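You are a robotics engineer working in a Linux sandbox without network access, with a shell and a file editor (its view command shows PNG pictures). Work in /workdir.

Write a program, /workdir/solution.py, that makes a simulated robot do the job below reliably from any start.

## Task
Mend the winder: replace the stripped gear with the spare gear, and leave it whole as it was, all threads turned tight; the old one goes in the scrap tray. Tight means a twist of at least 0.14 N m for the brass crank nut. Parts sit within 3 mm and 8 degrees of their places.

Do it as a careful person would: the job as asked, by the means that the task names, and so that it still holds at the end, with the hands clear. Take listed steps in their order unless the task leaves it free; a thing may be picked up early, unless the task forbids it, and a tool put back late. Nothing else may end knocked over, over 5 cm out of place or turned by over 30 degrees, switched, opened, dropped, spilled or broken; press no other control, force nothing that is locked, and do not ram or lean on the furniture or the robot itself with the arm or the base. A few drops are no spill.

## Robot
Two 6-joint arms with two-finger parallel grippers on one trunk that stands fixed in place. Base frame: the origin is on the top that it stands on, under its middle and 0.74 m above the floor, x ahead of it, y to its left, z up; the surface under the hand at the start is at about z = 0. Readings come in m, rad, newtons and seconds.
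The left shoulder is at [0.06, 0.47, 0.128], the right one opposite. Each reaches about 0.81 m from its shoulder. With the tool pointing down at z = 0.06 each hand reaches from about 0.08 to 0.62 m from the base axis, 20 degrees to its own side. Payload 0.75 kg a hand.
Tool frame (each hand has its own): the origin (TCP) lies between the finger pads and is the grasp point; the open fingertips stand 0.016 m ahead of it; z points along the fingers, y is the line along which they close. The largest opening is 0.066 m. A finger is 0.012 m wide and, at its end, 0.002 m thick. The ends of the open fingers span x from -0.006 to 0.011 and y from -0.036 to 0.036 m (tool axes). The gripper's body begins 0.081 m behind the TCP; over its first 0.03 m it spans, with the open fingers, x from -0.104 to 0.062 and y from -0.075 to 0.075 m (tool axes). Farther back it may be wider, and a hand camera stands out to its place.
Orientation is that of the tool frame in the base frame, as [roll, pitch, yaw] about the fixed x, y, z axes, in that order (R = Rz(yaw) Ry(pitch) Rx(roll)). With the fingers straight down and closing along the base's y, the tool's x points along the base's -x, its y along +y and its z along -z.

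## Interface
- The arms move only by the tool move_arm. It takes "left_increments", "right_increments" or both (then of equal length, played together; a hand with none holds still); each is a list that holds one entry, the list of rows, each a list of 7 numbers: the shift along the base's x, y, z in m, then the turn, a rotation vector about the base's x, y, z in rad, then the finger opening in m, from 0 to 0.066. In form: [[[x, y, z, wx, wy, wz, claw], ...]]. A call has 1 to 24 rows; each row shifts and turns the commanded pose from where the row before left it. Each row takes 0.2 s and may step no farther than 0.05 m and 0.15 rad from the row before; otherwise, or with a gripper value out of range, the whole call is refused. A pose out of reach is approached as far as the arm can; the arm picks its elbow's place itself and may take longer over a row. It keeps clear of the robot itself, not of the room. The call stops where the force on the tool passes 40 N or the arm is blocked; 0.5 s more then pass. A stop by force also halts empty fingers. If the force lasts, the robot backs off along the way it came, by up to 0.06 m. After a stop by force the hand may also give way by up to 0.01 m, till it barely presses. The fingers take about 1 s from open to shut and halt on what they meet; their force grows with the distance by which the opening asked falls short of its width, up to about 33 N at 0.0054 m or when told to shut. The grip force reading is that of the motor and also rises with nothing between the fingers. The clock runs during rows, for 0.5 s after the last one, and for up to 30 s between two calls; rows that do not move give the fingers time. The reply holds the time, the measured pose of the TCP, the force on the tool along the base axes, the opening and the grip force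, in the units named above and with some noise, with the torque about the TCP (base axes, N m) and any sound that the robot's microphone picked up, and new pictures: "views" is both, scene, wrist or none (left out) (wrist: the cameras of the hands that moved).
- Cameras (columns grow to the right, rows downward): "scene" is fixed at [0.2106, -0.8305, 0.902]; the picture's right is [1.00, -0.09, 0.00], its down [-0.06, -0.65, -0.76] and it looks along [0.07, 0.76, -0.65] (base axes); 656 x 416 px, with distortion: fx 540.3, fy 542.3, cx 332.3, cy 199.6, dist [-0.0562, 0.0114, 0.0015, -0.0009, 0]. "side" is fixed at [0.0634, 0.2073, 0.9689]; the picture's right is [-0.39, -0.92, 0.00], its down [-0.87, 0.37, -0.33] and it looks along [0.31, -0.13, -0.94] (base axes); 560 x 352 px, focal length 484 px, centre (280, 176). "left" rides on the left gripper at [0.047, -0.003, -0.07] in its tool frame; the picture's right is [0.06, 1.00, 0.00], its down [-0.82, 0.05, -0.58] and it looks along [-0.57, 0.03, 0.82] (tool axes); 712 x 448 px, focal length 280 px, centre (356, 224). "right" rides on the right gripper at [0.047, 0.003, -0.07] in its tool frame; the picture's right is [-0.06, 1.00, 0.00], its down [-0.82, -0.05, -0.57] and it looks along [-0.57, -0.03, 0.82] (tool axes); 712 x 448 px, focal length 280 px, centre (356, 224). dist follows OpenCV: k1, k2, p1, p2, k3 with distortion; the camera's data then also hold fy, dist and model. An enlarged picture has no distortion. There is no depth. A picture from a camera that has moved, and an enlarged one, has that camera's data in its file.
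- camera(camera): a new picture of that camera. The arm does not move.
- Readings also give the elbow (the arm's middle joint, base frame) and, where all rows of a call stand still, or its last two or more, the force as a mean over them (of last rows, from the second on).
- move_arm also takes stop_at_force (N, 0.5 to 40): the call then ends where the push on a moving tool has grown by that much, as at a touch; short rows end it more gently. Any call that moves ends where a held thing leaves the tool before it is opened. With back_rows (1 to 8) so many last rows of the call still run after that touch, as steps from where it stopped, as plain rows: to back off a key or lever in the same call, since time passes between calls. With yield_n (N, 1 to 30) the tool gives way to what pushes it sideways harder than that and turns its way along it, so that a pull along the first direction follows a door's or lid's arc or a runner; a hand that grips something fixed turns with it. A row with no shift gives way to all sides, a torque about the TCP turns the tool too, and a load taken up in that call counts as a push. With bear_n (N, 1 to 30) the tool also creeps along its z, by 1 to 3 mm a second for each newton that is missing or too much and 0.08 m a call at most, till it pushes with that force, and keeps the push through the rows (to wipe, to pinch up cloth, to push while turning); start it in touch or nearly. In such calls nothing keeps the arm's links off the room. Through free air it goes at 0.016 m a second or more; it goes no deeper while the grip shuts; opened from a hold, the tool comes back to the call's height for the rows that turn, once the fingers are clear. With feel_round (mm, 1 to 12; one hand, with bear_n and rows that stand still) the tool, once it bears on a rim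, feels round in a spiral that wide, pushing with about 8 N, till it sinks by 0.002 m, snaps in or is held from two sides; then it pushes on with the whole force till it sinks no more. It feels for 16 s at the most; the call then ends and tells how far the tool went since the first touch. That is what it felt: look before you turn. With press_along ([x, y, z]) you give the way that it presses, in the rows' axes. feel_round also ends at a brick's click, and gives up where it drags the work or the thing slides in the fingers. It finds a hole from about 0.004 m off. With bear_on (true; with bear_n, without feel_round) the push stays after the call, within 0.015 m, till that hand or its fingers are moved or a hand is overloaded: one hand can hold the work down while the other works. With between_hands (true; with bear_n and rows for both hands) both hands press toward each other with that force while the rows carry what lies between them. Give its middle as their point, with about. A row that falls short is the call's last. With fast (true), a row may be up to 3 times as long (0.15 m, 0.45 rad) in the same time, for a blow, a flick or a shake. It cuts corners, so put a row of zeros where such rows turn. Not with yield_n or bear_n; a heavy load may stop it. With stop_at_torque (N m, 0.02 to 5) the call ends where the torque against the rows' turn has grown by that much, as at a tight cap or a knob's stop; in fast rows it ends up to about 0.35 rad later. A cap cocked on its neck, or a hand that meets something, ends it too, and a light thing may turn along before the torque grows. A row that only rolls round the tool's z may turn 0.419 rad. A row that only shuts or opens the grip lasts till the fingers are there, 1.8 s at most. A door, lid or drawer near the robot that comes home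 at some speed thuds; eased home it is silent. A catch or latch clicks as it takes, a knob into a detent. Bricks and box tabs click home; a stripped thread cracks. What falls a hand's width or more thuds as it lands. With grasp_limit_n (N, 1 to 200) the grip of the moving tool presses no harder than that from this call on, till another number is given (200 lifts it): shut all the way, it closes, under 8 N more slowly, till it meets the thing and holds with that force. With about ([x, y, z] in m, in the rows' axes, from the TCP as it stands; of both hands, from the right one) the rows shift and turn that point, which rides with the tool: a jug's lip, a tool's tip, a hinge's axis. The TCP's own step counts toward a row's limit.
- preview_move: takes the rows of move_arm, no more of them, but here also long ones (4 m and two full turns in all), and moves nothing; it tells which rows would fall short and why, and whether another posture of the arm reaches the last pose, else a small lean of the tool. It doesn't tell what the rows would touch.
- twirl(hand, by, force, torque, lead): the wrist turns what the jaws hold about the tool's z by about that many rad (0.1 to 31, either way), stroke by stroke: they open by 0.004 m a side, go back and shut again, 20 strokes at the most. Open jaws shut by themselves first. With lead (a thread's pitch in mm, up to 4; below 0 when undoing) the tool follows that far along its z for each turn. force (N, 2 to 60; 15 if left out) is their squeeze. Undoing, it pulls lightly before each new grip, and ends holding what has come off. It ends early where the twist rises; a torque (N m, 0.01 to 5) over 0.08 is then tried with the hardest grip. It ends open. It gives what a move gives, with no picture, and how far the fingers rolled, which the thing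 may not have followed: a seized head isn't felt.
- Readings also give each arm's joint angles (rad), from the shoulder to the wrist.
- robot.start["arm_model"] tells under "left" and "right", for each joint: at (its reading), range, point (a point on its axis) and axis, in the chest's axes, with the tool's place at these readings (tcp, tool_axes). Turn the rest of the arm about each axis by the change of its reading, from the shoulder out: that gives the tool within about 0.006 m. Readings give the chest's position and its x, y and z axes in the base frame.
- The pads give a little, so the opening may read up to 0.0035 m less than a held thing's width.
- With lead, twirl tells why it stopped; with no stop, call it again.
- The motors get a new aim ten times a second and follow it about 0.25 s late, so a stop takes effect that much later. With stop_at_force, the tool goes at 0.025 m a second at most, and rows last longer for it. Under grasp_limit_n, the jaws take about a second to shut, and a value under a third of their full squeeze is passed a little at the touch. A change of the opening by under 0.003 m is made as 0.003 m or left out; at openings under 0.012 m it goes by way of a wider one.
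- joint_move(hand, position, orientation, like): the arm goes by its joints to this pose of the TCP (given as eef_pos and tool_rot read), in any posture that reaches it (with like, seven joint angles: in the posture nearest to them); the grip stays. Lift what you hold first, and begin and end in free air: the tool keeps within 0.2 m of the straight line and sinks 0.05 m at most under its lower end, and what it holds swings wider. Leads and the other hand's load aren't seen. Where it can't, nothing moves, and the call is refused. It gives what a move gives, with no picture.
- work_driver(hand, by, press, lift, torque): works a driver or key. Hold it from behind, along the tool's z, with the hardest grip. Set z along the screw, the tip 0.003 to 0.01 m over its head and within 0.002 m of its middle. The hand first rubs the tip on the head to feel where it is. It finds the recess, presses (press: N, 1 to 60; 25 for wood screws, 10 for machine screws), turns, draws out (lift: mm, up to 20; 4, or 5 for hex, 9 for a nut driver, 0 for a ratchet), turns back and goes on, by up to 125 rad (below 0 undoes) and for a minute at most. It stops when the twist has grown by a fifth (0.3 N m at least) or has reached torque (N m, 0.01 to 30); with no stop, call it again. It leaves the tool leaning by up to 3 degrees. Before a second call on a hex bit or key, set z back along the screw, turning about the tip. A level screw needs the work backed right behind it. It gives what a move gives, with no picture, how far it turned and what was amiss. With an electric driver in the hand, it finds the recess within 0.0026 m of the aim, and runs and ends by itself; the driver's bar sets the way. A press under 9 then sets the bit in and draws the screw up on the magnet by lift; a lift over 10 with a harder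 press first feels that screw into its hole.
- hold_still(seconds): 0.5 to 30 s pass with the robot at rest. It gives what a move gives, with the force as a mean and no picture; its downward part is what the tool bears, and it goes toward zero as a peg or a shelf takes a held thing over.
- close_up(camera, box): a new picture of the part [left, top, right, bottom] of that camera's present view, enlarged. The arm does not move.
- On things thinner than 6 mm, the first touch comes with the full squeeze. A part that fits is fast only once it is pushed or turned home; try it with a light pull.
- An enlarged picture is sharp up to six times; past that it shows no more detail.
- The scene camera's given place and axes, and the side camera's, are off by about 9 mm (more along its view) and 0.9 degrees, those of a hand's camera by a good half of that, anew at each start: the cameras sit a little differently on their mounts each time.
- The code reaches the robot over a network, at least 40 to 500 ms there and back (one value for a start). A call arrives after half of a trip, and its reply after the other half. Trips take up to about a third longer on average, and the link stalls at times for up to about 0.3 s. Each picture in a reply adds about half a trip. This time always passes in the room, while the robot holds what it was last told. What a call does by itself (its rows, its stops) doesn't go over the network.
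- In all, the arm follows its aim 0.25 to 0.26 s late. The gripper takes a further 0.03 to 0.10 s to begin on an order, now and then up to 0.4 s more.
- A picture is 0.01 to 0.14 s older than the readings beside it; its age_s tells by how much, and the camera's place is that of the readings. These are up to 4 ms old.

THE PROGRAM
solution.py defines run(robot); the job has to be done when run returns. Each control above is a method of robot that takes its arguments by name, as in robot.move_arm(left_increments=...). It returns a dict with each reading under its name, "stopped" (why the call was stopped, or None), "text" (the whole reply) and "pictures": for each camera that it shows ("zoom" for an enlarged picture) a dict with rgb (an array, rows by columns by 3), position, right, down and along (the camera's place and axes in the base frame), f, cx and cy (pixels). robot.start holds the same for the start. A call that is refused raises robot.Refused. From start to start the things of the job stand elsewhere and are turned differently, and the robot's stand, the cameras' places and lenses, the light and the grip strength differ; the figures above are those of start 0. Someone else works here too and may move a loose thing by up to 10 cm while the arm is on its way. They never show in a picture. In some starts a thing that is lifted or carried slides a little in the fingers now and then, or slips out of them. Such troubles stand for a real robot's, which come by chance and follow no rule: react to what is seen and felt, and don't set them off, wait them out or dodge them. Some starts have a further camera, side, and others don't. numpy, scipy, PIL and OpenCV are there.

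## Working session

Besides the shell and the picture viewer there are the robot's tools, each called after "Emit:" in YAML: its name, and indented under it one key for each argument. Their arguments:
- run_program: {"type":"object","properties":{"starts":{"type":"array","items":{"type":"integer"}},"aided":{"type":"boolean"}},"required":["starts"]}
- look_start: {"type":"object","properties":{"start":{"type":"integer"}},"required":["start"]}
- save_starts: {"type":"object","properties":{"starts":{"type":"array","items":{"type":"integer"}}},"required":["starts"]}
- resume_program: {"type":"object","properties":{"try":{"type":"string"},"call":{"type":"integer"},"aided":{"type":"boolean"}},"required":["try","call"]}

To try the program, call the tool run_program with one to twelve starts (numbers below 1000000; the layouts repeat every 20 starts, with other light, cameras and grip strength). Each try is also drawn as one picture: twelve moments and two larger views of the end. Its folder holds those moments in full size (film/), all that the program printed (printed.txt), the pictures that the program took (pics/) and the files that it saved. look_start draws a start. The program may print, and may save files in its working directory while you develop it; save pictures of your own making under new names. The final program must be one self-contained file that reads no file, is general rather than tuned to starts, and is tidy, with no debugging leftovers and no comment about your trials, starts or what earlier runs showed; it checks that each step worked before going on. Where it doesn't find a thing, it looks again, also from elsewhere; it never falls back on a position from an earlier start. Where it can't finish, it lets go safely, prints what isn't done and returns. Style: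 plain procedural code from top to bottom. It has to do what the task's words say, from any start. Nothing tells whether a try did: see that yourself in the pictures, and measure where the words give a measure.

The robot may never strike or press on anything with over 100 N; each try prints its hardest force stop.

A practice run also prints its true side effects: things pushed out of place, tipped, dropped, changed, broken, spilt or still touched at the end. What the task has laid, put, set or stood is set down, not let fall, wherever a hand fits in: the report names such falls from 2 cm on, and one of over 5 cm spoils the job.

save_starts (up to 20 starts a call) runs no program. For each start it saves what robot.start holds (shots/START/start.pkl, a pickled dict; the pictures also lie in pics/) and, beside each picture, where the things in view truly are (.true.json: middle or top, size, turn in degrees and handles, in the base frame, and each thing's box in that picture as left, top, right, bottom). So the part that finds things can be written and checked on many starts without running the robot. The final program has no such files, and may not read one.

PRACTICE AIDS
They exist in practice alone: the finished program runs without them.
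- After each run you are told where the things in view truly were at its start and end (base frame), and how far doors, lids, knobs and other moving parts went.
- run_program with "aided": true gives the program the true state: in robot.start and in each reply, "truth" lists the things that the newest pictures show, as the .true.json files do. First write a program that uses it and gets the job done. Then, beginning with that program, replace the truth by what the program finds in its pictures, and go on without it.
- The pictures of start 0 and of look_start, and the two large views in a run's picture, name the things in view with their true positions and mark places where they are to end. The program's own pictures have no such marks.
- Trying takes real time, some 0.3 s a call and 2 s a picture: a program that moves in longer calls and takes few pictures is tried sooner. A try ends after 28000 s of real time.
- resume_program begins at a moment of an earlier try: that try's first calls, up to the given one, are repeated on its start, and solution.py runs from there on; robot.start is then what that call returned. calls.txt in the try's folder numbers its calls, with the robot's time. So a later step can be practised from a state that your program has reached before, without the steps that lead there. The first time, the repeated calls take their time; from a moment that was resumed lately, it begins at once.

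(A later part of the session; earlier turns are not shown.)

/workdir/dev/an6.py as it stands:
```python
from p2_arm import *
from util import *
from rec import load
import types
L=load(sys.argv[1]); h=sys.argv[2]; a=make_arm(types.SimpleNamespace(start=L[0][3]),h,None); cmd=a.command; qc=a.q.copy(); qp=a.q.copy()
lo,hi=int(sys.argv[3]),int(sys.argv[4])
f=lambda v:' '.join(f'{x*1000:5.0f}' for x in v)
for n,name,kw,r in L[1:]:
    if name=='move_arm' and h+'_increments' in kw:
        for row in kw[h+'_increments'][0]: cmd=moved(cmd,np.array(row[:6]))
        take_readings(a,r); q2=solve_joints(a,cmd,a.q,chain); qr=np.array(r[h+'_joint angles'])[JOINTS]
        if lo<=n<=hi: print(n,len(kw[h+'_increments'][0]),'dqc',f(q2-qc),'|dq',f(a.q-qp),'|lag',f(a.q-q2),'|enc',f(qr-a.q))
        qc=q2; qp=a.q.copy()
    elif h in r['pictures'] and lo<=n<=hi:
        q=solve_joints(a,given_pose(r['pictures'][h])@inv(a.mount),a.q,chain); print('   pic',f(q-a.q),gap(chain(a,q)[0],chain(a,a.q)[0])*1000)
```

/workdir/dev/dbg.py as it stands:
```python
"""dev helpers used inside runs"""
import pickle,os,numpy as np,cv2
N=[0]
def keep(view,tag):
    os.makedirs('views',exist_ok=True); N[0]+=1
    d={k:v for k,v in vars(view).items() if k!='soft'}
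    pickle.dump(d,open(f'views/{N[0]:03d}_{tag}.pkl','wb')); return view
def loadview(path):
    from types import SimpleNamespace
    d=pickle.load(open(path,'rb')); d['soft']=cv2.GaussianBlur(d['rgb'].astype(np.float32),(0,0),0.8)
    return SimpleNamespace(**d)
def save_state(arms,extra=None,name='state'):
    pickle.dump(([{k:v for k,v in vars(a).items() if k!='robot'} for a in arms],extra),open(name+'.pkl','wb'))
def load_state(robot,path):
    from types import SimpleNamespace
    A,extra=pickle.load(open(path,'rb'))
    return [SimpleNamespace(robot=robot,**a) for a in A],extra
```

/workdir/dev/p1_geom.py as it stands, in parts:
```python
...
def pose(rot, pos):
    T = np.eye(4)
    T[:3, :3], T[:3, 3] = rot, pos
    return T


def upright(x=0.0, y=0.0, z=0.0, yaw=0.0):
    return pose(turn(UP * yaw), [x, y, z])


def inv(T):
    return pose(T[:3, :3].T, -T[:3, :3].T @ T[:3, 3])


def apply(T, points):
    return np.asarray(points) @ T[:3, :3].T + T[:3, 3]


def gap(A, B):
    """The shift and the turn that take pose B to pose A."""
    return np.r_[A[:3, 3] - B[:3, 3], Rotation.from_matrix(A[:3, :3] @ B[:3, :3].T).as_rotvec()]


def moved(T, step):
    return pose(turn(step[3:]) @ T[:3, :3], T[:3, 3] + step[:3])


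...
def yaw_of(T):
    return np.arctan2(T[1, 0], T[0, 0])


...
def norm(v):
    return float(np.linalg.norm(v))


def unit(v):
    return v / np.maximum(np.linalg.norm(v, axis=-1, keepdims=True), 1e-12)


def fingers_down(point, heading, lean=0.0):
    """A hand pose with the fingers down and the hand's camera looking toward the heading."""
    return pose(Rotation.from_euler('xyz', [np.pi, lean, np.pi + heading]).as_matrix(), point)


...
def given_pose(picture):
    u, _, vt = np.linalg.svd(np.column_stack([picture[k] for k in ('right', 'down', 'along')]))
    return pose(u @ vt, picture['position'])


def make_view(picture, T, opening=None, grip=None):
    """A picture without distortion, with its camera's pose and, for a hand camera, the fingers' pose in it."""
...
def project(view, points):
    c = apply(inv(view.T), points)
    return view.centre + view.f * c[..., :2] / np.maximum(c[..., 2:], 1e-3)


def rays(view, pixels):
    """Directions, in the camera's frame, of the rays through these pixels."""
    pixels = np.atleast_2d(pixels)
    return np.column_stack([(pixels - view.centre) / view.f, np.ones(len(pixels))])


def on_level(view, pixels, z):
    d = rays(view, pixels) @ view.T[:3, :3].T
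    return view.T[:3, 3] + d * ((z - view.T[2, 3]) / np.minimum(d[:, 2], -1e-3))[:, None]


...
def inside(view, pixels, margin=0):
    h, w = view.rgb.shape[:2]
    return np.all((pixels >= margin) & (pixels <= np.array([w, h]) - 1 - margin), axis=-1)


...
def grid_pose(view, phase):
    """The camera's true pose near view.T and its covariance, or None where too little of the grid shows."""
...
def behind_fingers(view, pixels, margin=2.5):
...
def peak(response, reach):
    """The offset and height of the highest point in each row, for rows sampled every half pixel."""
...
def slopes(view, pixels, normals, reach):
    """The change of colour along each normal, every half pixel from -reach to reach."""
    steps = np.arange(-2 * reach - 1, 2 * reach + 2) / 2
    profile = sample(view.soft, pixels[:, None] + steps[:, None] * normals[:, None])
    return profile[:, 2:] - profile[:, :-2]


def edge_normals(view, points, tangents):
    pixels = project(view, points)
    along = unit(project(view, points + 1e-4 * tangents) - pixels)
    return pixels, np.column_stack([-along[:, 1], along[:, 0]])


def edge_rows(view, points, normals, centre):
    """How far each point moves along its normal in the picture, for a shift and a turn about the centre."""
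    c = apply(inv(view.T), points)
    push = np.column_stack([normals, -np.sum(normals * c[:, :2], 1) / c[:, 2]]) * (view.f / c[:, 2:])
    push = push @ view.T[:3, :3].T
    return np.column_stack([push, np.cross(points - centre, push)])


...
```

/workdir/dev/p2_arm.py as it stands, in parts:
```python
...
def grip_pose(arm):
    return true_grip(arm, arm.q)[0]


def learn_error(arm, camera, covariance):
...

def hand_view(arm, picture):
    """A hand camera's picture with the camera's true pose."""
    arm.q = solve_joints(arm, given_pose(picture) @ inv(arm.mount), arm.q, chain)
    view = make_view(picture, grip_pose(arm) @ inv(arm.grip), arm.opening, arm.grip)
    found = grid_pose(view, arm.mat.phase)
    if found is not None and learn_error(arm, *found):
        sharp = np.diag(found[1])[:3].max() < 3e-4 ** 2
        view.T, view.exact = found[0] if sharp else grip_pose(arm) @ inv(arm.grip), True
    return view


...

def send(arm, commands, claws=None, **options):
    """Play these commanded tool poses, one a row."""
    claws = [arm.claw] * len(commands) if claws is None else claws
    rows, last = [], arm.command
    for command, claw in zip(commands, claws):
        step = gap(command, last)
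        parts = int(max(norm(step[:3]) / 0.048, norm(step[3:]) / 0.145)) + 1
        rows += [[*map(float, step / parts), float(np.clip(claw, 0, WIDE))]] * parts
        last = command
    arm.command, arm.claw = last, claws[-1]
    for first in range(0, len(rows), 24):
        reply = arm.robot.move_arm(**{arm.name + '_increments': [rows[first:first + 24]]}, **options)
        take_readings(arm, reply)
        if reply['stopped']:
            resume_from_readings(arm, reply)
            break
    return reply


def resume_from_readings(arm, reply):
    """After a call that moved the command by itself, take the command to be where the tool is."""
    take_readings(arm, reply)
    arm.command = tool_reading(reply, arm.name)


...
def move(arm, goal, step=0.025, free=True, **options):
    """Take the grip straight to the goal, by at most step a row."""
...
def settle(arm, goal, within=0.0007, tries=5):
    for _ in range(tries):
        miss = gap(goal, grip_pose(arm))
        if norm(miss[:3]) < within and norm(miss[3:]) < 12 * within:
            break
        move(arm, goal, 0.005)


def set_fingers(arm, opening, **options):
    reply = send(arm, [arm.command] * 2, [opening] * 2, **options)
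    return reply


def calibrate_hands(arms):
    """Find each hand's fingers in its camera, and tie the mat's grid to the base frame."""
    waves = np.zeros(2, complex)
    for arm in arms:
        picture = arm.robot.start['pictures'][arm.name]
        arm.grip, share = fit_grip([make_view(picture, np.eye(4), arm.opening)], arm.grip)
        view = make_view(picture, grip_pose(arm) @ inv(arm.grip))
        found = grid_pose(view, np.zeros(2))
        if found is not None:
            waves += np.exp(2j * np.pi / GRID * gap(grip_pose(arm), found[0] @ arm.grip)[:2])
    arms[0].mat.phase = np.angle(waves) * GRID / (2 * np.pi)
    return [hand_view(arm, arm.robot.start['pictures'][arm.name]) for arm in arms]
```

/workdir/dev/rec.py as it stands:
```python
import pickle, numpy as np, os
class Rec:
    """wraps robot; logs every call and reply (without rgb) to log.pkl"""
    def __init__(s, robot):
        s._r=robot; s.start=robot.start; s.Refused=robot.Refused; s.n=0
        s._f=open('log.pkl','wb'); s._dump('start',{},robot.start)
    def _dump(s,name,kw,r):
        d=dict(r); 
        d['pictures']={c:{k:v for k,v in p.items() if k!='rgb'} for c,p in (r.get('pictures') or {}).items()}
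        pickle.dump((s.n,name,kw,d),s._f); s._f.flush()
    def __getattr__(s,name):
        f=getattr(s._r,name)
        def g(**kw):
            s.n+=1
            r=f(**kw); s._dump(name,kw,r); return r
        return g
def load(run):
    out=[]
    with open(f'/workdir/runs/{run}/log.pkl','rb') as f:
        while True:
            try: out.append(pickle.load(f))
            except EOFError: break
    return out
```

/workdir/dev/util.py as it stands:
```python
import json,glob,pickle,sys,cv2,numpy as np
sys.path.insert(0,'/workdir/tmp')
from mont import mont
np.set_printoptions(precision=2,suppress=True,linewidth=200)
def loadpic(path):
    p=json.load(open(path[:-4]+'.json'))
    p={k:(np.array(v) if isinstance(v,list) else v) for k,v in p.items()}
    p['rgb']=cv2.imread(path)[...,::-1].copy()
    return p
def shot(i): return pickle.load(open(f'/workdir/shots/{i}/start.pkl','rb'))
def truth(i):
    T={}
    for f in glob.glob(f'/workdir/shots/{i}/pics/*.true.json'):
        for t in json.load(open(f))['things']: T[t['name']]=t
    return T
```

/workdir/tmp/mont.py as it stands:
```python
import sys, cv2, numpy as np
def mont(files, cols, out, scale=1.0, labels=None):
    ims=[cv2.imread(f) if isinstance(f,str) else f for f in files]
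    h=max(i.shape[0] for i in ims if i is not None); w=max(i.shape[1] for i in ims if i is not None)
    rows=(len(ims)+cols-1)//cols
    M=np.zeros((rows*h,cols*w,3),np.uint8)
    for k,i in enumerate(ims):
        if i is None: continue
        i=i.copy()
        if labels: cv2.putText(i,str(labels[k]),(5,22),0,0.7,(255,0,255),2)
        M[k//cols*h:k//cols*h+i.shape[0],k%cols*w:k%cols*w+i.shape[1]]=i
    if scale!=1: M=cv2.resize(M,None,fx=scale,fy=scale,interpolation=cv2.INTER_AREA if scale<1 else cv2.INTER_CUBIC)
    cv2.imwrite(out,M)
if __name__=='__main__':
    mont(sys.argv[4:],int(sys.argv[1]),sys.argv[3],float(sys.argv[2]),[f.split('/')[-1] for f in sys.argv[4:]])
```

View /workdir/tmp/m1.png

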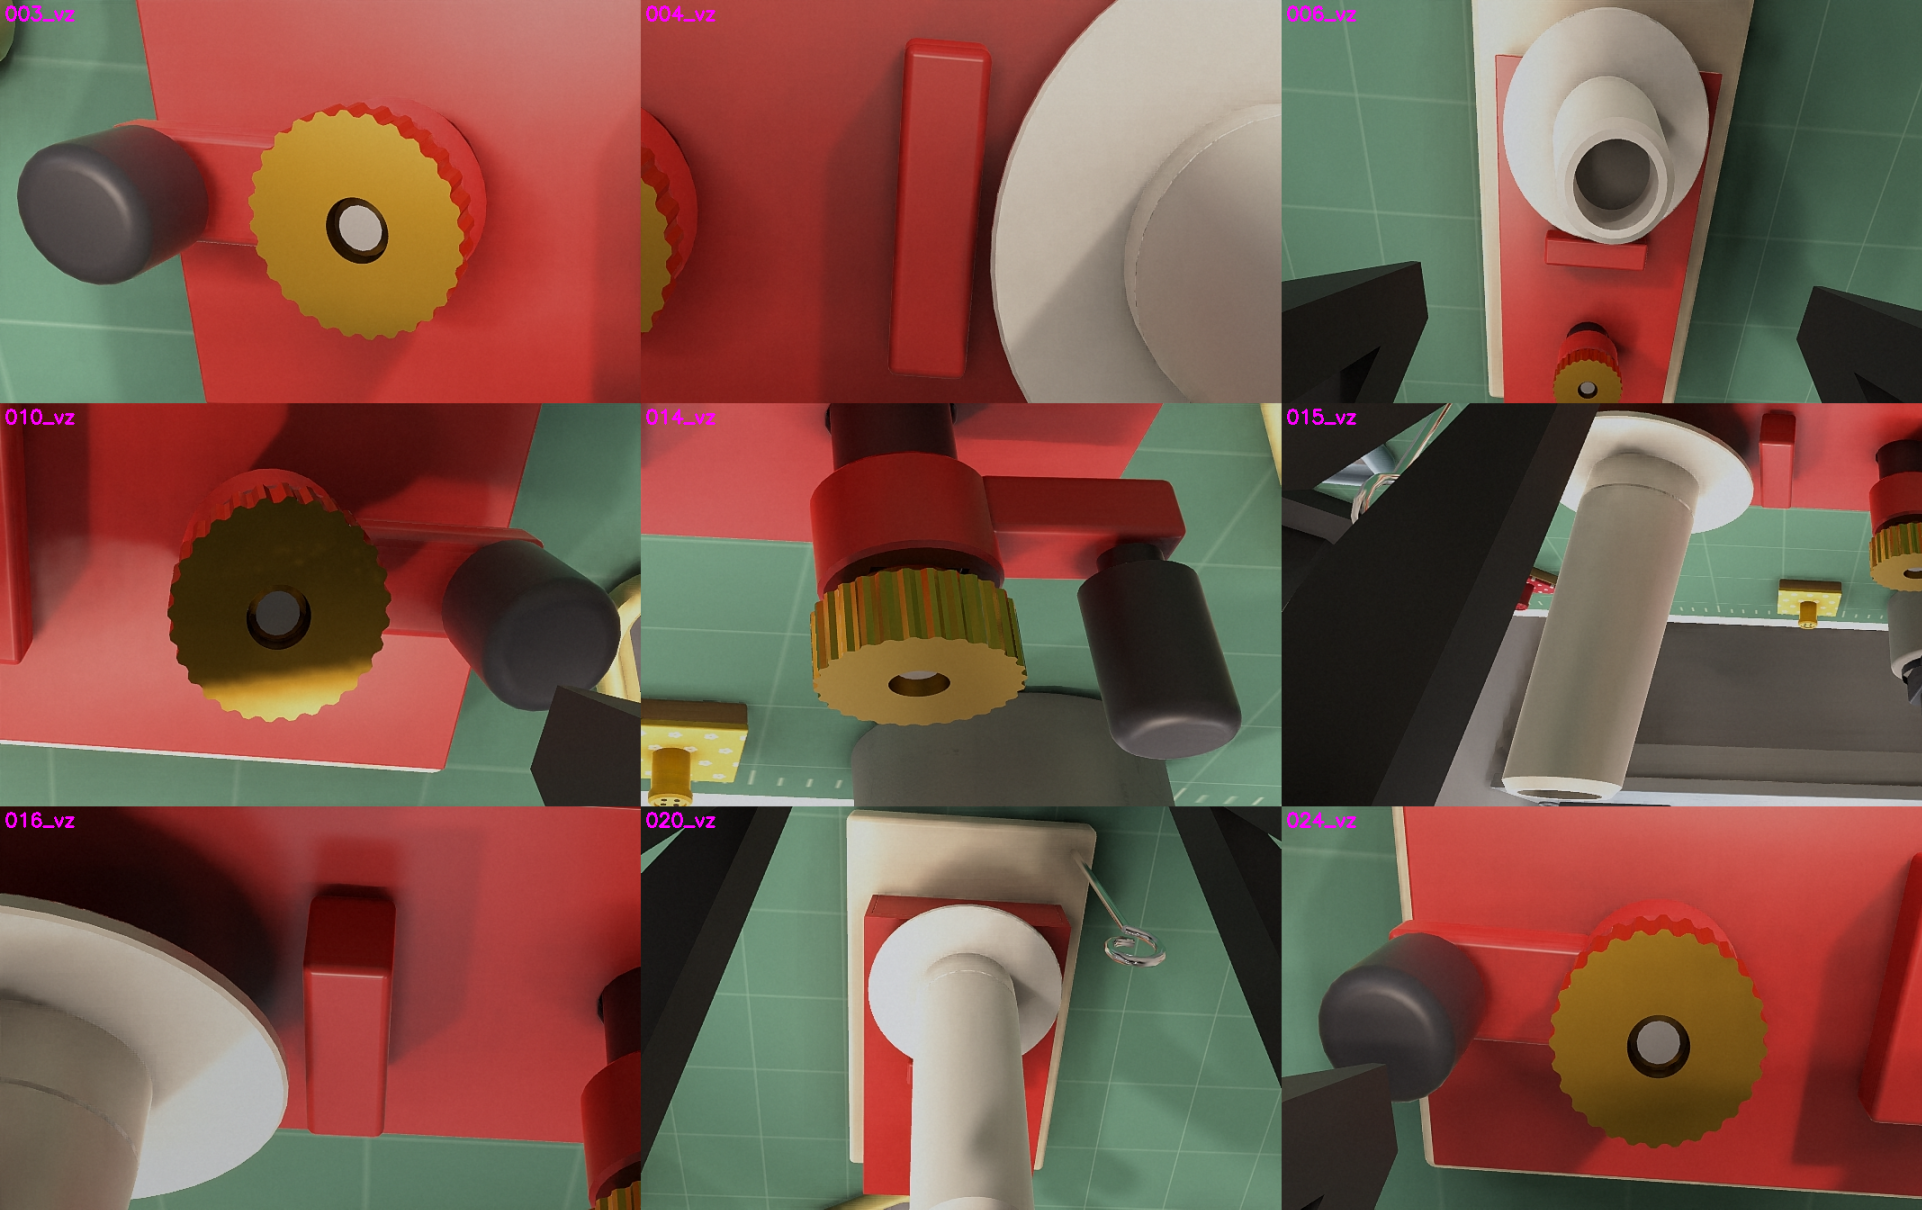

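```bash
cd /workdir/dev; cat > p3_model.py <<'E'
from p2_arm import *
#---8<---

# ---------------------------------------------------------------- fitting shapes to pictures
# A thing is a list of solids (blocks and drums, in millimetres) with a pose.

COLOURS = {'mat': (95, 150, 115), 'wood': (215, 195, 160), 'red': (195, 55, 50), 'white': (225, 220, 210),
           'black': (50, 47, 47), 'brass': (160, 120, 30), 'hole': (45, 35, 25), 'steel': (150, 148, 145),
           'felt': (150, 142, 145), 'yellow': (225, 195, 95), 'shade': (110, 100, 90)}


def block(colour, x0, x1, y0, y1, z0, z1, edges=True):
    return Record(round=False, colour=colour, edges=edges, size=np.array([x0, x1, y0, y1, z0, z1]) / 1000)


def drum(colour, x, y, r0, r1, z0, z1, edges=True):
    return Record(round=True, colour=colour, edges=edges, size=np.array([x, y, r0, r1, z0, z1]) / 1000)


def thing(solids, T):
    return Record(solids=solids, T=T)


def distance_to(solid, eye, d):
    """How far along each ray the solid begins, in its own frame."""
    with np.errstate(divide='ignore', invalid='ignore'):
        if not solid.round:
            ends = (solid.size.reshape(3, 2).T[:, None] - eye) / d
            near, far = ends.min(0).max(1), ends.max(0).min(1)
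            return np.where((near < far) & (near > 0), near, np.inf)
        x, y, r0, r1, z0, z1 = solid.size
        o, taper = eye[:2] - [x, y], (r1 - r0) / (z1 - z0)
        r, dr = r0 + taper * (eye[2] - z0), taper * d[:, 2]
        a, b = np.sum(d[:, :2] ** 2, 1) - dr ** 2, d[:, :2] @ o - r * dr
        wall = (-b - np.sqrt(b * b - a * (o @ o - r * r))) / a
        height = eye[2] + wall * d[:, 2]
        best = np.where((height > z0) & (height < z1) & (wall > 0), wall, np.inf)
        for z, radius in ((z0, r0), (z1, r1)):
            t = (z - eye[2]) / d[:, 2]
            on_lid = (np.linalg.norm(o + t[:, None] * d[:, :2], axis=1) < radius) & (t > 0)
            best = np.where(on_lid, np.minimum(best, t), best)
        return best


def cast(view, things, pixels):
    """For each pixel, the number of the solid that shows there (the last number is the mat), and its depth."""
    d, depths = rays(view, pixels), []
    for item in things:
        camera = inv(item.T) @ view.T
        depths += [distance_to(solid, camera[:3, 3], d @ camera[:3, :3].T) for solid in item.solids]
    depths = np.array(depths + [np.full(len(d), 9.0)])
    return depths.argmin(0), depths.min(0)


def outline_of(solid, eye, spacing):
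    """Points along a solid's edges, with the edges' directions."""
    points, tangents, lines = [], [], []
    if solid.round:
        x, y, r0, r1, z0, z1 = solid.size
        for r, z in ((r0, z0), (r1, z1))[int(z1 - z0 < 2e-4):]:
            count = max(12, int(2 * np.pi * r / spacing))
            a = np.arange(count) * 2 * np.pi / count
            points.append(np.column_stack([x + r * np.cos(a), y + r * np.sin(a), 0 * a + z]))
            tangents.append(np.column_stack([-np.sin(a), np.cos(a), 0 * a]))
        graze = (r0 + (r1 - r0) * (eye[2] - z0) / (z1 - z0)) / max(np.hypot(eye[0] - x, eye[1] - y), 1e-6)
        if abs(graze) < 0.98:
            for a in np.arctan2(eye[1] - y, eye[0] - x) + np.array([-1, 1]) * np.arccos(graze):
                lines.append([[x + r * np.cos(a), y + r * np.sin(a), z] for r, z in ((r0, z0), (r1, z1))])
    else:
        corners = np.stack(np.meshgrid(*solid.size.reshape(3, 2), indexing='ij'), -1).reshape(8, 3)
        lines = [[corners[i], corners[i + k]] for k in (1, 2, 4) for i in range(8) if not i & k]
    for a, b in np.array(lines).reshape(-1, 2, 3):
        count = int(norm(b - a) / spacing)
        points.append(a + np.outer((np.arange(count) + 1) / (count + 1), b - a))
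        tangents.append(np.tile(unit(b - a), (count, 1)))
    return np.vstack(points), np.vstack(tangents)


def expected_edges(view, item, others):
    """The thing's edges that should show in the view, with the change of colour across each."""
    eye = apply(inv(item.T), view.T[:3, 3])
    middle = np.array([0, 0, item.solids[0].size[5]])
    spacing = max(4 * norm(eye - middle) / view.f, 0.0006)
    parts = [(i, *outline_of(solid, eye, spacing)) for i, solid in enumerate(item.solids) if solid.edges]
    owner = np.concatenate([np.full(len(p), i) for i, p, _ in parts])
    points, tangents = np.vstack([p for _, p, _ in parts]), np.vstack([t for _, _, t in parts])
    world = apply(item.T, points)
    pixels, normals = edge_normals(view, world, tangents @ item.T[:3, :3].T)
    depth = apply(inv(view.T), world)[:, 2]
    keep = inside(view, pixels, 2) & (depth > 0.02) & ~behind_fingers(view, pixels)
    owner, points, tangents, pixels, normals, depth = (v[keep] for v in (owner, points, tangents, pixels, normals, depth))
    things = [item] + list(others)
    palette = np.array([COLOURS[s.colour] for t in things for s in t.solids] + [COLOURS['mat']], float)
    shown, depths = cast(view, things, np.vstack([pixels + k * normals for k in (0.3, -0.3, 2, -2)]))
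    shown, depths = shown.reshape(4, -1), depths.reshape(4, -1)
    keep = ((shown[0] == owner) != (shown[1] == owner)) & (depths[:2].min(0) > depth - 0.004)
    keep &= np.all(palette[shown[:2]] == palette[shown[2:]], axis=(0, 2))
    change = palette[shown[0]] - palette[shown[1]]
    change -= 0.55 * change.mean(1, keepdims=True)
    keep &= np.linalg.norm(change, axis=1) > 30
    return Record(points=points[keep], tangents=tangents[keep], change=unit(change[keep]), owner=owner[keep])


def match_edges(view, edges, T, reach):
    points = apply(T, edges.points)
    pixels, normals = edge_normals(view, points, edges.tangents @ T[:3, :3].T)
    response = np.einsum('nkc,nc->nk', slopes(view, pixels, normals, reach), edges.change)
    nearness = np.exp(-0.5 * (np.linspace(-1, 1, response.shape[1]) / 1.2) ** 2)
    offset, strength = peak(response * (nearness if reach > 3 else 1), reach)
    return points, normals, offset, np.clip((strength - 2) / 6, 0, 1)


RESTING = np.array([0.02, 0.02, 1e-5, 1e-5, 1e-5, 0.5])


def fit_thing(views, item, others=(), slack=RESTING, within=0.006, prior=None):
    """Move the thing till its edges lie on those in the views; gives the share of its edges that were found.

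    slack is how far it may lie from the prior pose, in shifts and turns, or the covariance of these."""
    prior = item.T.copy() if prior is None else prior
    firm = np.linalg.inv(slack) if np.ndim(slack) == 2 else np.diag(1 / np.asarray(slack) ** 2)
    scales = [view.f / norm(view.T[:3, 3] - item.T[:3, 3]) for view in views]
    for stage, part in enumerate((1, 1, 0.7, 0.5, 0.3, 0.2, 0.1, 0.05, 0.05)):
        if stage % 2 == 0:
            edges = [expected_edges(view, item, others) for view in views]
        info, pull, found = firm.copy(), firm @ gap(prior, item.T), [np.zeros(1)]
        for view, edge, scale in zip(views, edges, scales):
            if len(edge.points):
                reach = int(np.clip(part * within * scale, 3, 30))
                points, normals, offset, sure = match_edges(view, edge, item.T, reach)
                sharp = max(0.35 * reach, 1.5e-4 * scale)
                weight = sure / (1 + (offset / sharp) ** 2) ** 2 / (4 * sharp ** 2)
                J = edge_rows(view, points, normals, item.T[:3, 3])
                info, pull = info + J.T @ (J * weight[:, None]), pull + J.T @ (weight * offset)
                found.append(sure * (np.abs(offset) < max(1.3, 5e-4 * scale)))
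        item.T = moved(item.T, np.linalg.solve(info, pull))
    item.doubt, item.seen = np.linalg.inv(info), sum(len(f) for f in found)
    return float(np.mean(np.concatenate(found)))
E
cat >> util.py <<'E'
def overlay(view,things,im=None):
    from p3_model import expected_edges,project,apply,match_edges
    im=view.rgb[...,::-1].copy() if im is None else im
    for t in things:
        e=expected_edges(view,t,[o for o in things if o is not t])
        if not len(e.points): continue
        _,_,off,sure=match_edges(view,e,t.T,3)
        for u,o,s in zip(project(view,apply(t.T,e.points)),off,sure):
            cv2.circle(im,(int(u[0]*16),int(u[1]*16)),14,(255,255,0) if abs(o)<1.3 and s>0.5 else (255,0,255),-1,cv2.LINE_AA,4)
    return im
def fit_sizes(obs,free,rounds=(0.003,0.002,0.001,0.0005,0.0004)):
    """obs: list of (view, things). free: list of (name,[(solid,index,sign)...]) sizes or (name,thing,axis) poses"""
    from p3_model import expected_edges,project,apply,match_edges,edge_normals,outline_of,inv,moved,norm
    def bump(f,d):
        if len(f)==2:
            for s,i,sg in f[1]: s.size[i]+=sg*d
        else:
            for t in (f[1] if isinstance(f[1],list) else [f[1]]):
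                e=np.zeros(6); e[f[2]]=d; t.T=t.T@moved(np.eye(4),e)
    def locate(solid,pts):
        s=solid.size
        if solid.round:
            h=(pts[:,2]-s[4])/(s[5]-s[4]); a=np.arctan2(pts[:,1]-s[1],pts[:,0]-s[0])
            def f():
                s=solid.size; r=s[2]+h*(s[3]-s[2]); return np.column_stack([s[0]+r*np.cos(a),s[1]+r*np.sin(a),s[4]+h*(s[5]-s[4])])
        else:
            lo,hi=s[0::2].copy(),s[1::2].copy(); h=(pts-lo)/(hi-lo)
            def f(): s=solid.size; return s[0::2]+h*(s[1::2]-s[0::2])
        return f
    for w in rounds:
        C=[]
        for v,ts in obs:
            for t in ts:
                e=expected_edges(v,t,[o for o in ts if o is not t])
                if not len(e.points): continue
                sc=v.f/norm(v.T[:3,3]-apply(t.T,e.points.mean(0))); reach=int(np.clip(w*sc,3,30))
                P,N,off,sure=match_edges(v,e,t.T,reach); sh=max(0.35*reach,1.5e-4*sc)
                for i in np.unique(e.owner):
                    m=e.owner==i; C.append((v,t,locate(t.solids[i],e.points[m]),N[m],off[m],(sure/(1+(off/sh)**2)**2/sh**2)[m]))
        pred=lambda:np.concatenate([np.sum(project(v,apply(t.T,f()))*N,1) for v,t,f,N,_,_ in C])
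        p0=pred(); J=[]
        for f in free: bump(f,1e-5); J.append((pred()-p0)/1e-5); bump(f,-1e-5)
        J=np.array(J).T; off=np.concatenate([c[4] for c in C]); W=np.concatenate([c[5] for c in C])
        H=J.T@(J*W[:,None])+np.diag([1/0.002**2 if len(f)==2 or f[2]<3 else 100 for f in free]); d=np.linalg.solve(H,J.T@(W*off))
        for f,x in zip(free,d): bump(f,x)
    sd=np.sqrt(np.diag(np.linalg.inv(H)))*1000
    print('  '.join(f"{f[0]}={f[1][0][0].size[f[1][0][1]]*1000:.2f}({s:.2f})" for f,s in zip(free,sd) if len(f)==2))
E
cat > an7.py <<'E'
from p3_model import *
from util import *
from dbg import *
V=[loadview(f) for f in sorted(glob.glob('../runs/008_start14/views/*.pkl'))]
base=[block('wood',-102,102,-55,55,0,16)]
cover=[block('red',-66,94,-43,43,16,38),block('red',-2,6,-18,18,38,50)]
cone=[drum('white',0,0,37.5,37.5,52,55),drum('white',0,0,16,16,55,63),drum('white',0,0,16,12.5,63,141),drum('shade',0,0,9,9,141,141.1)]
crank=[drum('red',0,0,13.5,13.5,56,68),block('red',10,44,-6.5,6.5,52,60),drum('black',35,0,9.5,9.5,64,89),drum('black',35,0,5,5,60,64)]
nut=[drum('brass',0,0,14.3,14.3,71,83),drum('hole',0,0,4,4,83,83.1)]
big=[drum('black',0,0,9,9,38,56)]
W=upright(0.240,0.133,0,np.radians(-90))
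t=thing(base+cover,W); print(fit_thing([V[0],V[1]],t,[thing(cone,W@upright(-0.044))],within=0.015),t.T[:3,3]*1000,np.degrees(yaw_of(t.T)))
W=t.T
ts=[thing(base,W),thing(cover,W),thing(cone,W@upright(-0.044)),thing(crank,W@upright(0.05)),thing(nut,W@upright(0.05)),thing(big,W@upright(0.05))]
B,Cv,Co,Cr,Nu,Bg=ts
S=lambda n,*a:(n,list(a))
free=[('',t,k) for t in (B,Cv,Co,Cr,Nu,Bg) for k in (0,1)]+[('',t,5) for t in (B,Cv,Cr)]+[('',Cr,4),('',Cr,3)]+[
S('bx',(base[0],1,1),(base[0],0,-1)),S('by',(base[0],3,1),(base[0],2,-1)),S('bz',(base[0],5,1)),S('bz0',(base[0],4,1)),
S('cx',(cover[0],1,1),(cover[0],0,-1)),S('cy',(cover[0],3,1),(cover[0],2,-1)),S('cz',(cover[0],5,1)),S('cz0',(cover[0],4,1)),
S('flr',(cone[0],2,1),(cone[0],3,1)),S('flz0',(cone[0],4,1)),S('flz1',(cone[0],5,1)),S('cr0',(cone[2],2,1)),S('cr1',(cone[2],3,1)),S('ctop',(cone[2],5,1),(cone[3],4,1),(cone[3],5,1)),S('chole',(cone[3],2,1),(cone[3],3,1)),
S('hubr',(crank[0],2,1),(crank[0],3,1)),S('hubz0',(crank[0],4,1)),S('hubz1',(crank[0],5,1)),S('kx',(crank[2],0,1),(crank[3],0,1)),S('kr',(crank[2],2,1),(crank[2],3,1)),S('kz0',(crank[2],4,1)),S('kz1',(crank[2],5,1)),
S('armx',(crank[1],1,1)),S('army',(crank[1],3,1),(crank[1],2,-1)),S('armz0',(crank[1],4,1)),S('armz1',(crank[1],5,1)),
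S('nr',(nut[0],2,1),(nut[0],3,1)),S('nz0',(nut[0],4,1)),S('nz1',(nut[0],5,1),(nut[1],4,1),(nut[1],5,1)),S('nh',(nut[1],2,1),(nut[1],3,1)),S('sh',(big[0],2,1),(big[0],3,1))]
fit_sizes([(v,ts) for v in V],free,(0.003,0.003,0.002,0.002,0.001,0.001,0.0005,0.0004))
for t in ts: print(gap(inv(B.T)@t.T,np.eye(4))*1000)
mont([overlay(V[i],ts) for i in (1,4,9,12,13,14,15,18,19)],3,'../tmp/m1.png',0.9)
E
time python3 an7.py
```

```text
0.8702829402041955 [241.27 129.94  -0.  ] -90.5273138866955
bx=101.72(0.04)  by=54.88(0.04)  bz=13.89(0.10)  bz0=3.97(0.17)  cx=93.86(0.04)  cy=42.94(0.01)  cz=36.44(0.02)  cz0=16.25(0.13)  flr=38.09(0.01)  flz0=53.90(0.06)  flz1=54.12(0.03)  cr0=19.51(0.05)  cr1=13.77(0.04)  ctop=141.42(0.05)  chole=9.92(0.03)  hubr=13.87(0.08)  hubz0=52.75(0.04)  hubz1=70.17(1.31)  kx=35.52(0.09)  kr=8.89(0.01)  kz0=66.47(0.11)  kz1=87.58(0.08)  armx=41.42(0.09)  army=7.98(0.03)  armz0=52.69(0.09)  armz1=61.48(0.07)  nr=14.61(0.01)  nz0=72.33(0.04)  nz1=82.37(0.02)  nh=4.32(0.02)  sh=9.72(0.03)
[0. 0. 0. 0. 0. 0.]
[ 0.04 -0.01  0.   -0.   -0.    0.37]
[-44.    -0.04  -0.    -0.     0.    -3.06]
[48.02  0.01  0.01  0.3  27.33 -1.26]
[50.01 -0.04  0.   -0.    0.   -3.06]
[49.01  2.81 -0.   -0.    0.   -3.06]
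real	0m6.555s
user	0m7.341s
sys	0m0.180s
```

View /workdir/tmp/m1.png

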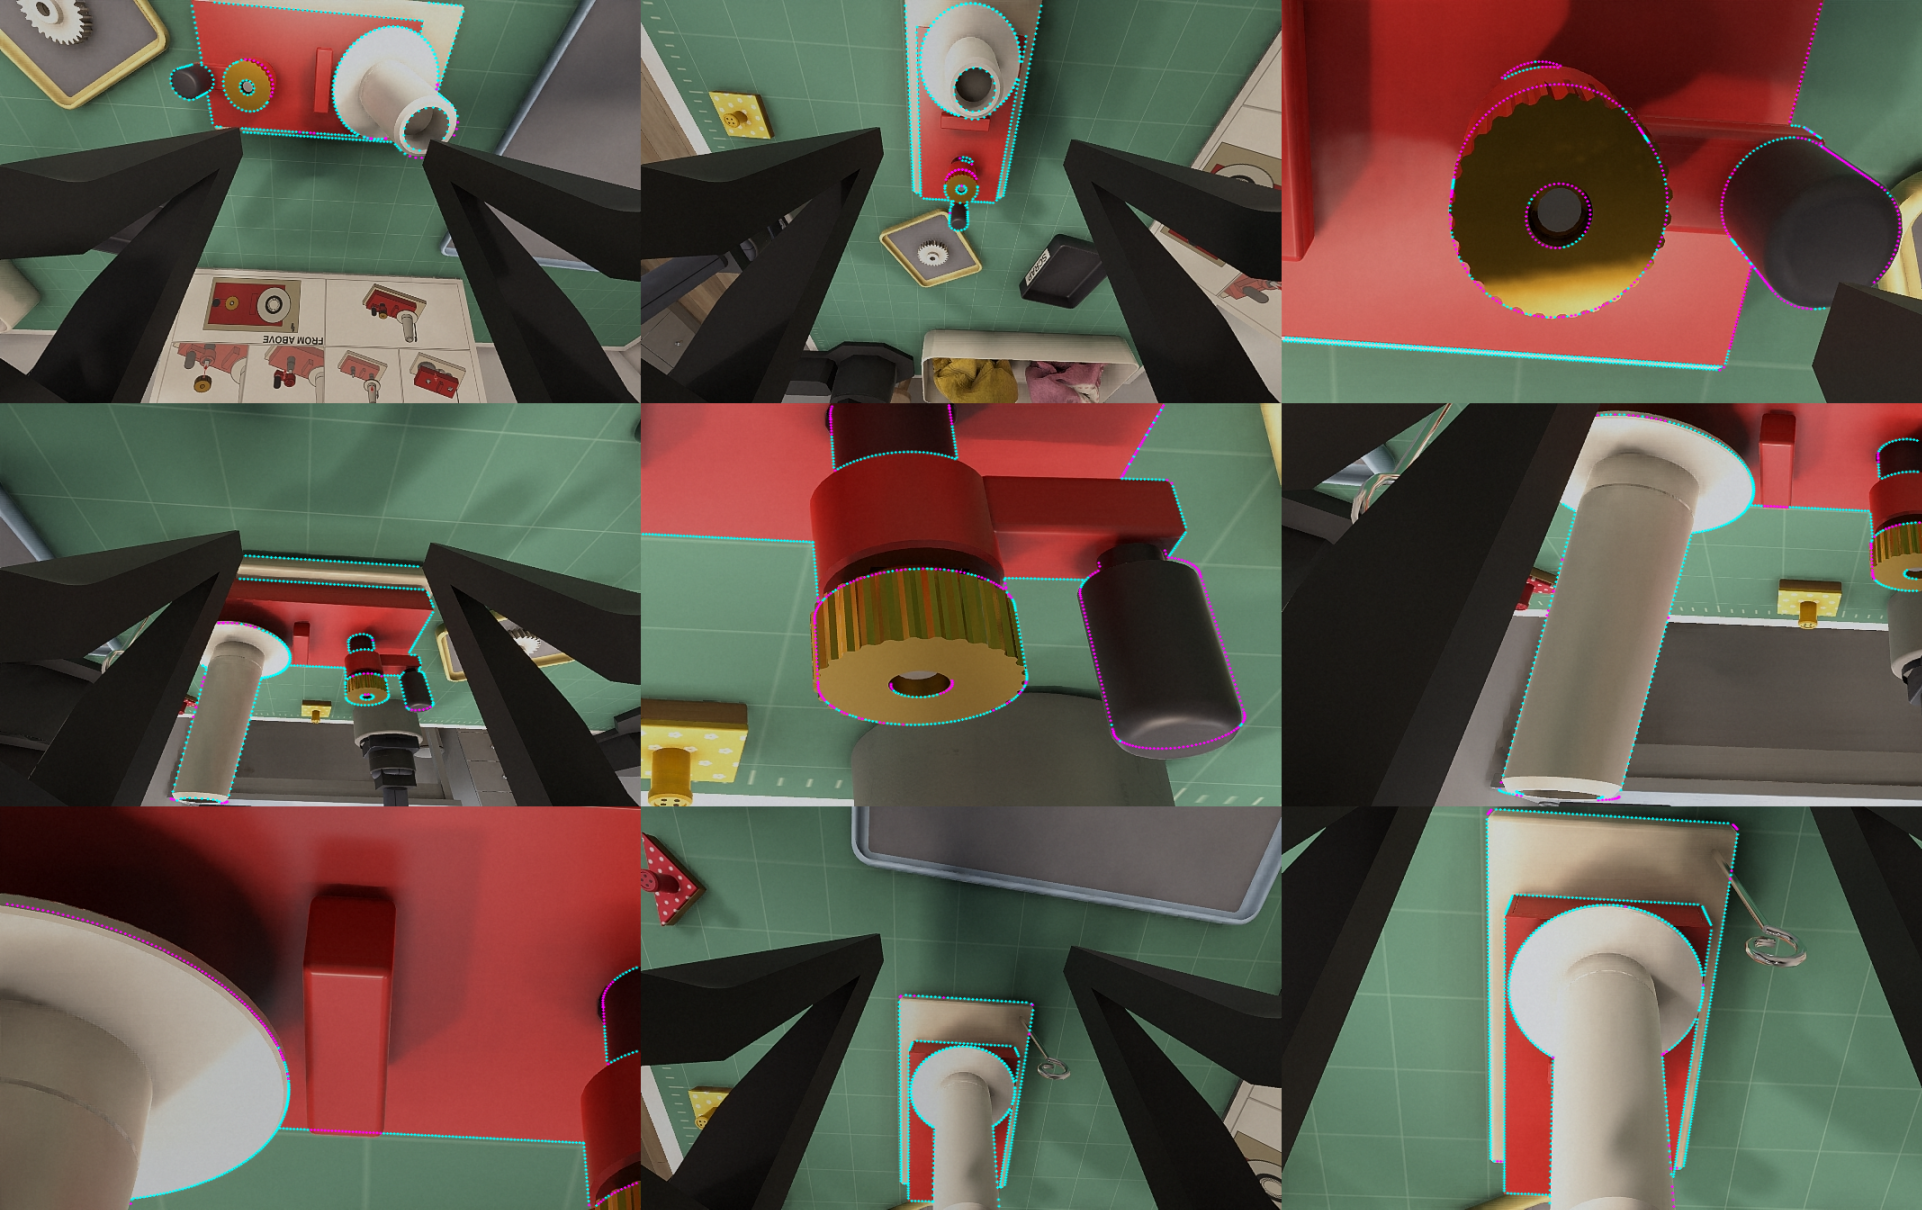

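```bash
cd /workdir; python3 - <<'E'
import re
s=open('dev/p2_arm.py').read()
old=s[s.index("def hand_view"):s.index("def send(")]
new='''def hand_view(arm, reply):
    """The hand camera's picture in a reply, with the camera's true pose."""
    picture = reply['pictures'][arm.name]
    view = make_view(picture, grip_pose(arm) @ inv(arm.grip), arm.opening, arm.grip)
    found = grid_pose(view, arm.mat.phase)
    if found is not None and learn_error(arm, *found):
        sharp = np.diag(found[1])[:3].max() < 3e-4 ** 2
        view.T, view.exact = found[0] if sharp else grip_pose(arm) @ inv(arm.grip), True
    view.given = given_pose(picture)
    return view


def look(arm):
    return hand_view(arm, send(arm, [arm.command], views='wrist'))


def enlarge(arm, view, point, size):
    """An enlarged picture of what lies within size of the point, the hand not having moved since the view."""
    h, w = view.rgb.shape[:2]
    half = np.array([w / h, 1.0]) * np.clip(view.f * size / apply(inv(view.T), point)[2], h / 12, h / 2.2)
    middle = np.clip(project(view, point), half, np.array([w, h]) - half)
    box = [int(round(v)) for v in np.r_[middle - half, middle + half]]
    picture = arm.robot.close_up(camera=arm.name, box=box)['pictures']['zoom']
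    return make_view(picture, view.T @ inv(view.given) @ given_pose(picture), view.opening, view.grip)


'''
s=s.replace(old,new).replace("hand_view(arm, arm.robot.start['pictures'][arm.name])","hand_view(arm, arm.robot.start)")
open('dev/p2_arm.py','w').write(s)
E
cd dev; python3 -c "
from p3_model import *; from util import *; from dbg import *
W=upright(0.24127,0.12994,0,np.radians(-90.5273-0.175))
v=loadview('../runs/008_start14/views/004_vz.pkl')
print(apply(inv(W),on_level(v,(np.array([(907,45),(991,50),(968,378),(889,372)])-[641,0])/0.9,0.05))*1000)
v=loadview('../runs/008_start14/views/016_vz.pkl')
print(apply(inv(W),on_level(v,(np.array([(304,972),(390,972),(384,1136),(308,1134)])-[0,806])/0.9,0.05))*1000)
v=loadview('../runs/008_start14/views/020_vz.pkl')
print(apply(inv(W),on_level(v,(np.array([(1075,855)])-[641,806])/0.9,0.016))*1000,apply(inv(W),on_level(v,(np.array([(1135,946),(1105,944),(1165,950)])-[641,806])/0.9,0.098))*1000)
"; cd ..
cat > solution.py <<'E'
import sys; sys.path.insert(0,'/workdir/dev')
from p3_model import *
from rec import Rec
from dbg import *
np.set_printoptions(precision=1,suppress=True,linewidth=200)
def run(robot):
    robot=Rec(robot)
    arms,_=load_state(robot,'/workdir/runs/008_start14/state.pkl'); L,R=arms
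    W=upright(0.24127,0.12994,0,np.radians(-90.5273-0.175))
    def G(p,hd,lean=0): return fingers_down(apply(W,p),yaw_of(W)+hd,lean)
    def rel(): return gap(inv(W)@grip_pose(L),upright())[:3]*1000
    set_fingers(L,0.04)
    move(L,G([0.05,0,0.11],0)); keep(look(L),'a'); settle(L,G([0.05,0,0.10],0),tries=3)
    move(L,G([0.05,0,0.0735],0),0.005); print(rel()); settle(L,G([0.05,0,0.0735],0),tries=2); print(rel())
    v=keep(look(L),'b'); keep(enlarge(L,v,apply(W,[.05,0,.08]),0.03),'bz')
    r=send(L,[L.command]*2,[0,0],grasp_limit_n=15); print(rel(),L.opening,r['left_grasp_force'])
    v=keep(look(L),'c'); keep(enlarge(L,v,apply(W,[.05,0,.08]),0.03),'cz')
    save_state(arms,W,'s1'); print('n',robot.n)
    for by in (-1.0,-3.0,-6):
        r=robot.twirl(hand='left',by=by,force=20,lead=-1.0); print('\n'.join(l for l in r['text'].split('\n') if not l.startswith(('right','chest'))))
        resume_from_readings(L,r); L.claw=L.opening; print(rel())
        keep(look(L),'d')
    save_state(arms,W)
E
```

```text
[[  6.69 -21.55  50.  ]
 [ -4.62 -21.84  50.  ]
 [ -5.69  21.46  50.  ]
 [  6.47  21.48  50.  ]]
[[ -4.86  21.88  50.  ]
 [  6.43  22.95  50.  ]
 [  7.07 -19.66  50.  ]
 [ -4.63 -20.23  50.  ]]
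[[-91.18  46.03  16.  ]] [[-95.43  42.21  98.  ]
 [-95.5   33.89  98.  ]
 [-94.73  50.69  98.  ]]
```

Emit:
resume_program:
  try: "008_start14"
  call: 110

```text
start 14: the program ran to its end; ended at 201 s after 20 calls; force stops 0; side effects: none; picture: runs/009_start14/film.png
truly, at the start (base frame, m): wool winder base middle [0.24, 0.133, 0.05], turned -90.0 degrees; large black gear middle [0.24, 0.083, 0.042], turned -90.0 degrees; spare gear middle [0.208, -0.076, 0.013], turned -61.0 degrees; red gear cover middle [0.24, 0.119, 0.033], turned -90.0 degrees; white winding cone middle [0.24, 0.177, 0.097], turned -90.0 degrees; red crank middle [0.24, 0.067, 0.071], turned -90.0 degrees; brass crank nut middle [0.24, 0.083, 0.076], turned -90.0 degrees; winder scrap top [0.415, -0.106, 0.004], turned -105.0 degrees; yellow t-shirt middle [0.3, -0.43, 0.04], its own corners (two of the hem, then the upper outer ends) [[0.287, -0.46, 0.012], [0.296, -0.402, 0.007], [0.271, -0.344, 0.006], [0.354, -0.48, 0.006]], the middle of its top edge [0.304, -0.387, 0.051], 17% lying open; cream sewing basket middle [0.402, -0.422, 0.028], turned -90.0 degrees; pink t-shirt middle [0.503, -0.425, 0.037], its own corners (two of the hem, then the upper outer ends) [[0.459, -0.426, 0.006], [0.504, -0.439, 0.006], [0.553, -0.503, 0.006], [0.495, -0.322, 0.009]], the middle of its top edge [0.553, -0.396, 0.007], 20% lying open; blue tray middle [0.314, 0.448, 0.007], turned -95.0 degrees; wool winder leaflet middle [0.607, 0.155, 0.133], turned -90.0 degrees
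truly, at the end (base frame, m): wool winder base middle [0.237, 0.127, 0.05], turned -88.0 degrees; large black gear middle [0.239, 0.078, 0.042], turned -90.0 degrees; spare gear middle [0.208, -0.076, 0.013], turned -61.0 degrees; red gear cover middle [0.237, 0.114, 0.033], turned -88.0 degrees; white winding cone middle [0.235, 0.171, 0.097], turned -88.0 degrees; red crank middle [0.239, 0.062, 0.071], turned -90.0 degrees; brass crank nut middle [0.239, 0.078, 0.076], turned -43.0 degrees; winder scrap top [0.415, -0.106, 0.004], turned -105.0 degrees; yellow spares tray middle [0.208, -0.076, 0.007], turned -61.0 degrees; yellow corner tile middle [0.01, 0.11, 0.012], turned -91.0 degrees; scrap tray middle [0.415, -0.106, 0.013], turned -105.0 degrees; yellow t-shirt middle [0.3, -0.43, 0.04], its own corners (two of the hem, then the upper outer ends) [[0.287, -0.46, 0.012], [0.296, -0.402, 0.007], [0.271, -0.344, 0.006], [0.354, -0.48, 0.006]], the middle of its top edge [0.304, -0.387, 0.051], 17% lying open; cream sewing basket middle [0.402, -0.422, 0.028], turned -90.0 degrees; wool winder leaflet middle [0.607, 0.155, 0.133], turned -90.0 degrees; pink t-shirt middle [0.503, -0.425, 0.037], its own corners (two of the hem, then the upper outer ends) [[0.459, -0.426, 0.006], [0.504, -0.439, 0.006], [0.553, -0.503, 0.006], [0.495, -0.322, 0.009]], the middle of its top edge [0.553, -0.396, 0.007], 20% lying open; blue tray middle [0.314, 0.448, 0.007], turned -95.0 degrees
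[49.1 -0.7 73.6]
[49.  -0.2 72.7]
[48.6  0.5 72.4] 0.0288 15.7
n 14
time_s: 191.4
left_eef_pos: [0.2376, 0.0756, 0.1068]
left_tool_rot: [-3.128, -0.023, -2.978]
left_wrist_force: [-3.8, 6.8, -1.6]
left_moment: [-0.49, -0.25, 0.01]
left_grip_width: 0.0659
left_grasp_force: 0.0
left_joint angles: [1.136, 0.298, 0.0, 1.581, 0.028, 1.255, 1.29]
left_elbow: [0.1209, 0.3391, 0.3969]
stopped: the force on the tool changed by as much as was asked; the commanded pose is now the measured one
fingers rolled: -0.908
strokes: 3
[52.2 -2.3 89.6]
time_s: 196.6
left_eef_pos: [0.2376, 0.0772, 0.1094]
left_tool_rot: [-3.14, -0.023, -2.979]
left_wrist_force: [-1.6, 4.5, 0.4]
left_mean force: [-2.36, 4.14, 1.05]
left_moment: [0.23, 0.02, 0.05]
left_grip_width: 0.0
left_grasp_force: 2.8
left_joint angles: [1.136, 0.298, 0.0, 1.571, 0.024, 1.278, 1.29]
left_elbow: [0.121, 0.338, 0.3971]
fingers rolled: 0.0
strokes: 0
stopped: the jaws are shut, and hold nothing
[50.2 -2.3 92.3]
time_s: 199.6
left_eef_pos: [0.2378, 0.077, 0.1093]
left_tool_rot: [-3.14, -0.023, -2.979]
left_wrist_force: [-1.6, 4.2, 1.3]
left_mean force: [-2.13, 3.59, 1.1]
left_moment: [0.21, 0.03, 0.02]
left_grip_width: 0.0
left_grasp_force: 3.3
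left_joint angles: [1.134, 0.298, 0.0, 1.571, 0.024, 1.278, 1.29]
left_elbow: [0.121, 0.338, 0.3971]
fingers rolled: 0.0
strokes: 0
stopped: the jaws are shut, and hold nothing
[50.3 -2.2 92.2]
```

```bash
cd /workdir/dev; tail -22 ../runs/009_start14/calls.txt | tr '\n' ';'; cat > vw.py <<'E'
from util import *; from dbg import *
run=sys.argv[1]; fs=sorted(glob.glob(f'/workdir/runs/{run}*/views/*.pkl'))
if len(sys.argv)>4: fs=[f for f in fs if int(f.split('/')[-1][:3]) in list(map(int,sys.argv[4:]))]
mont([loadview(f).rgb[...,::-1] for f in fs],int(sys.argv[2]),'/workdir/tmp/m1.png',float(sys.argv[3]),[f.split('/')[-1][:-4] for f in fs])
E
python3 vw.py 009 3 0.8 1 2 3 4 5 6
```

```text
109 115.0 s close_up;110 115.2 s close_up;111 116.7 s move_arm;112 120.3 s move_arm;113 121.2 s move_arm;114 122.9 s move_arm;115 123.9 s move_arm;116 125.0 s move_arm;117 127.2 s move_arm;118 128.2 s move_arm;119 129.2 s move_arm;120 130.1 s move_arm;121 130.3 s close_up;122 132.2 s move_arm;123 133.0 s move_arm;124 133.2 s close_up;125 191.4 s twirl;126 192.2 s move_arm;127 196.6 s twirl;128 197.4 s move_arm;129 199.6 s twirl;130 200.4 s move_arm;
```

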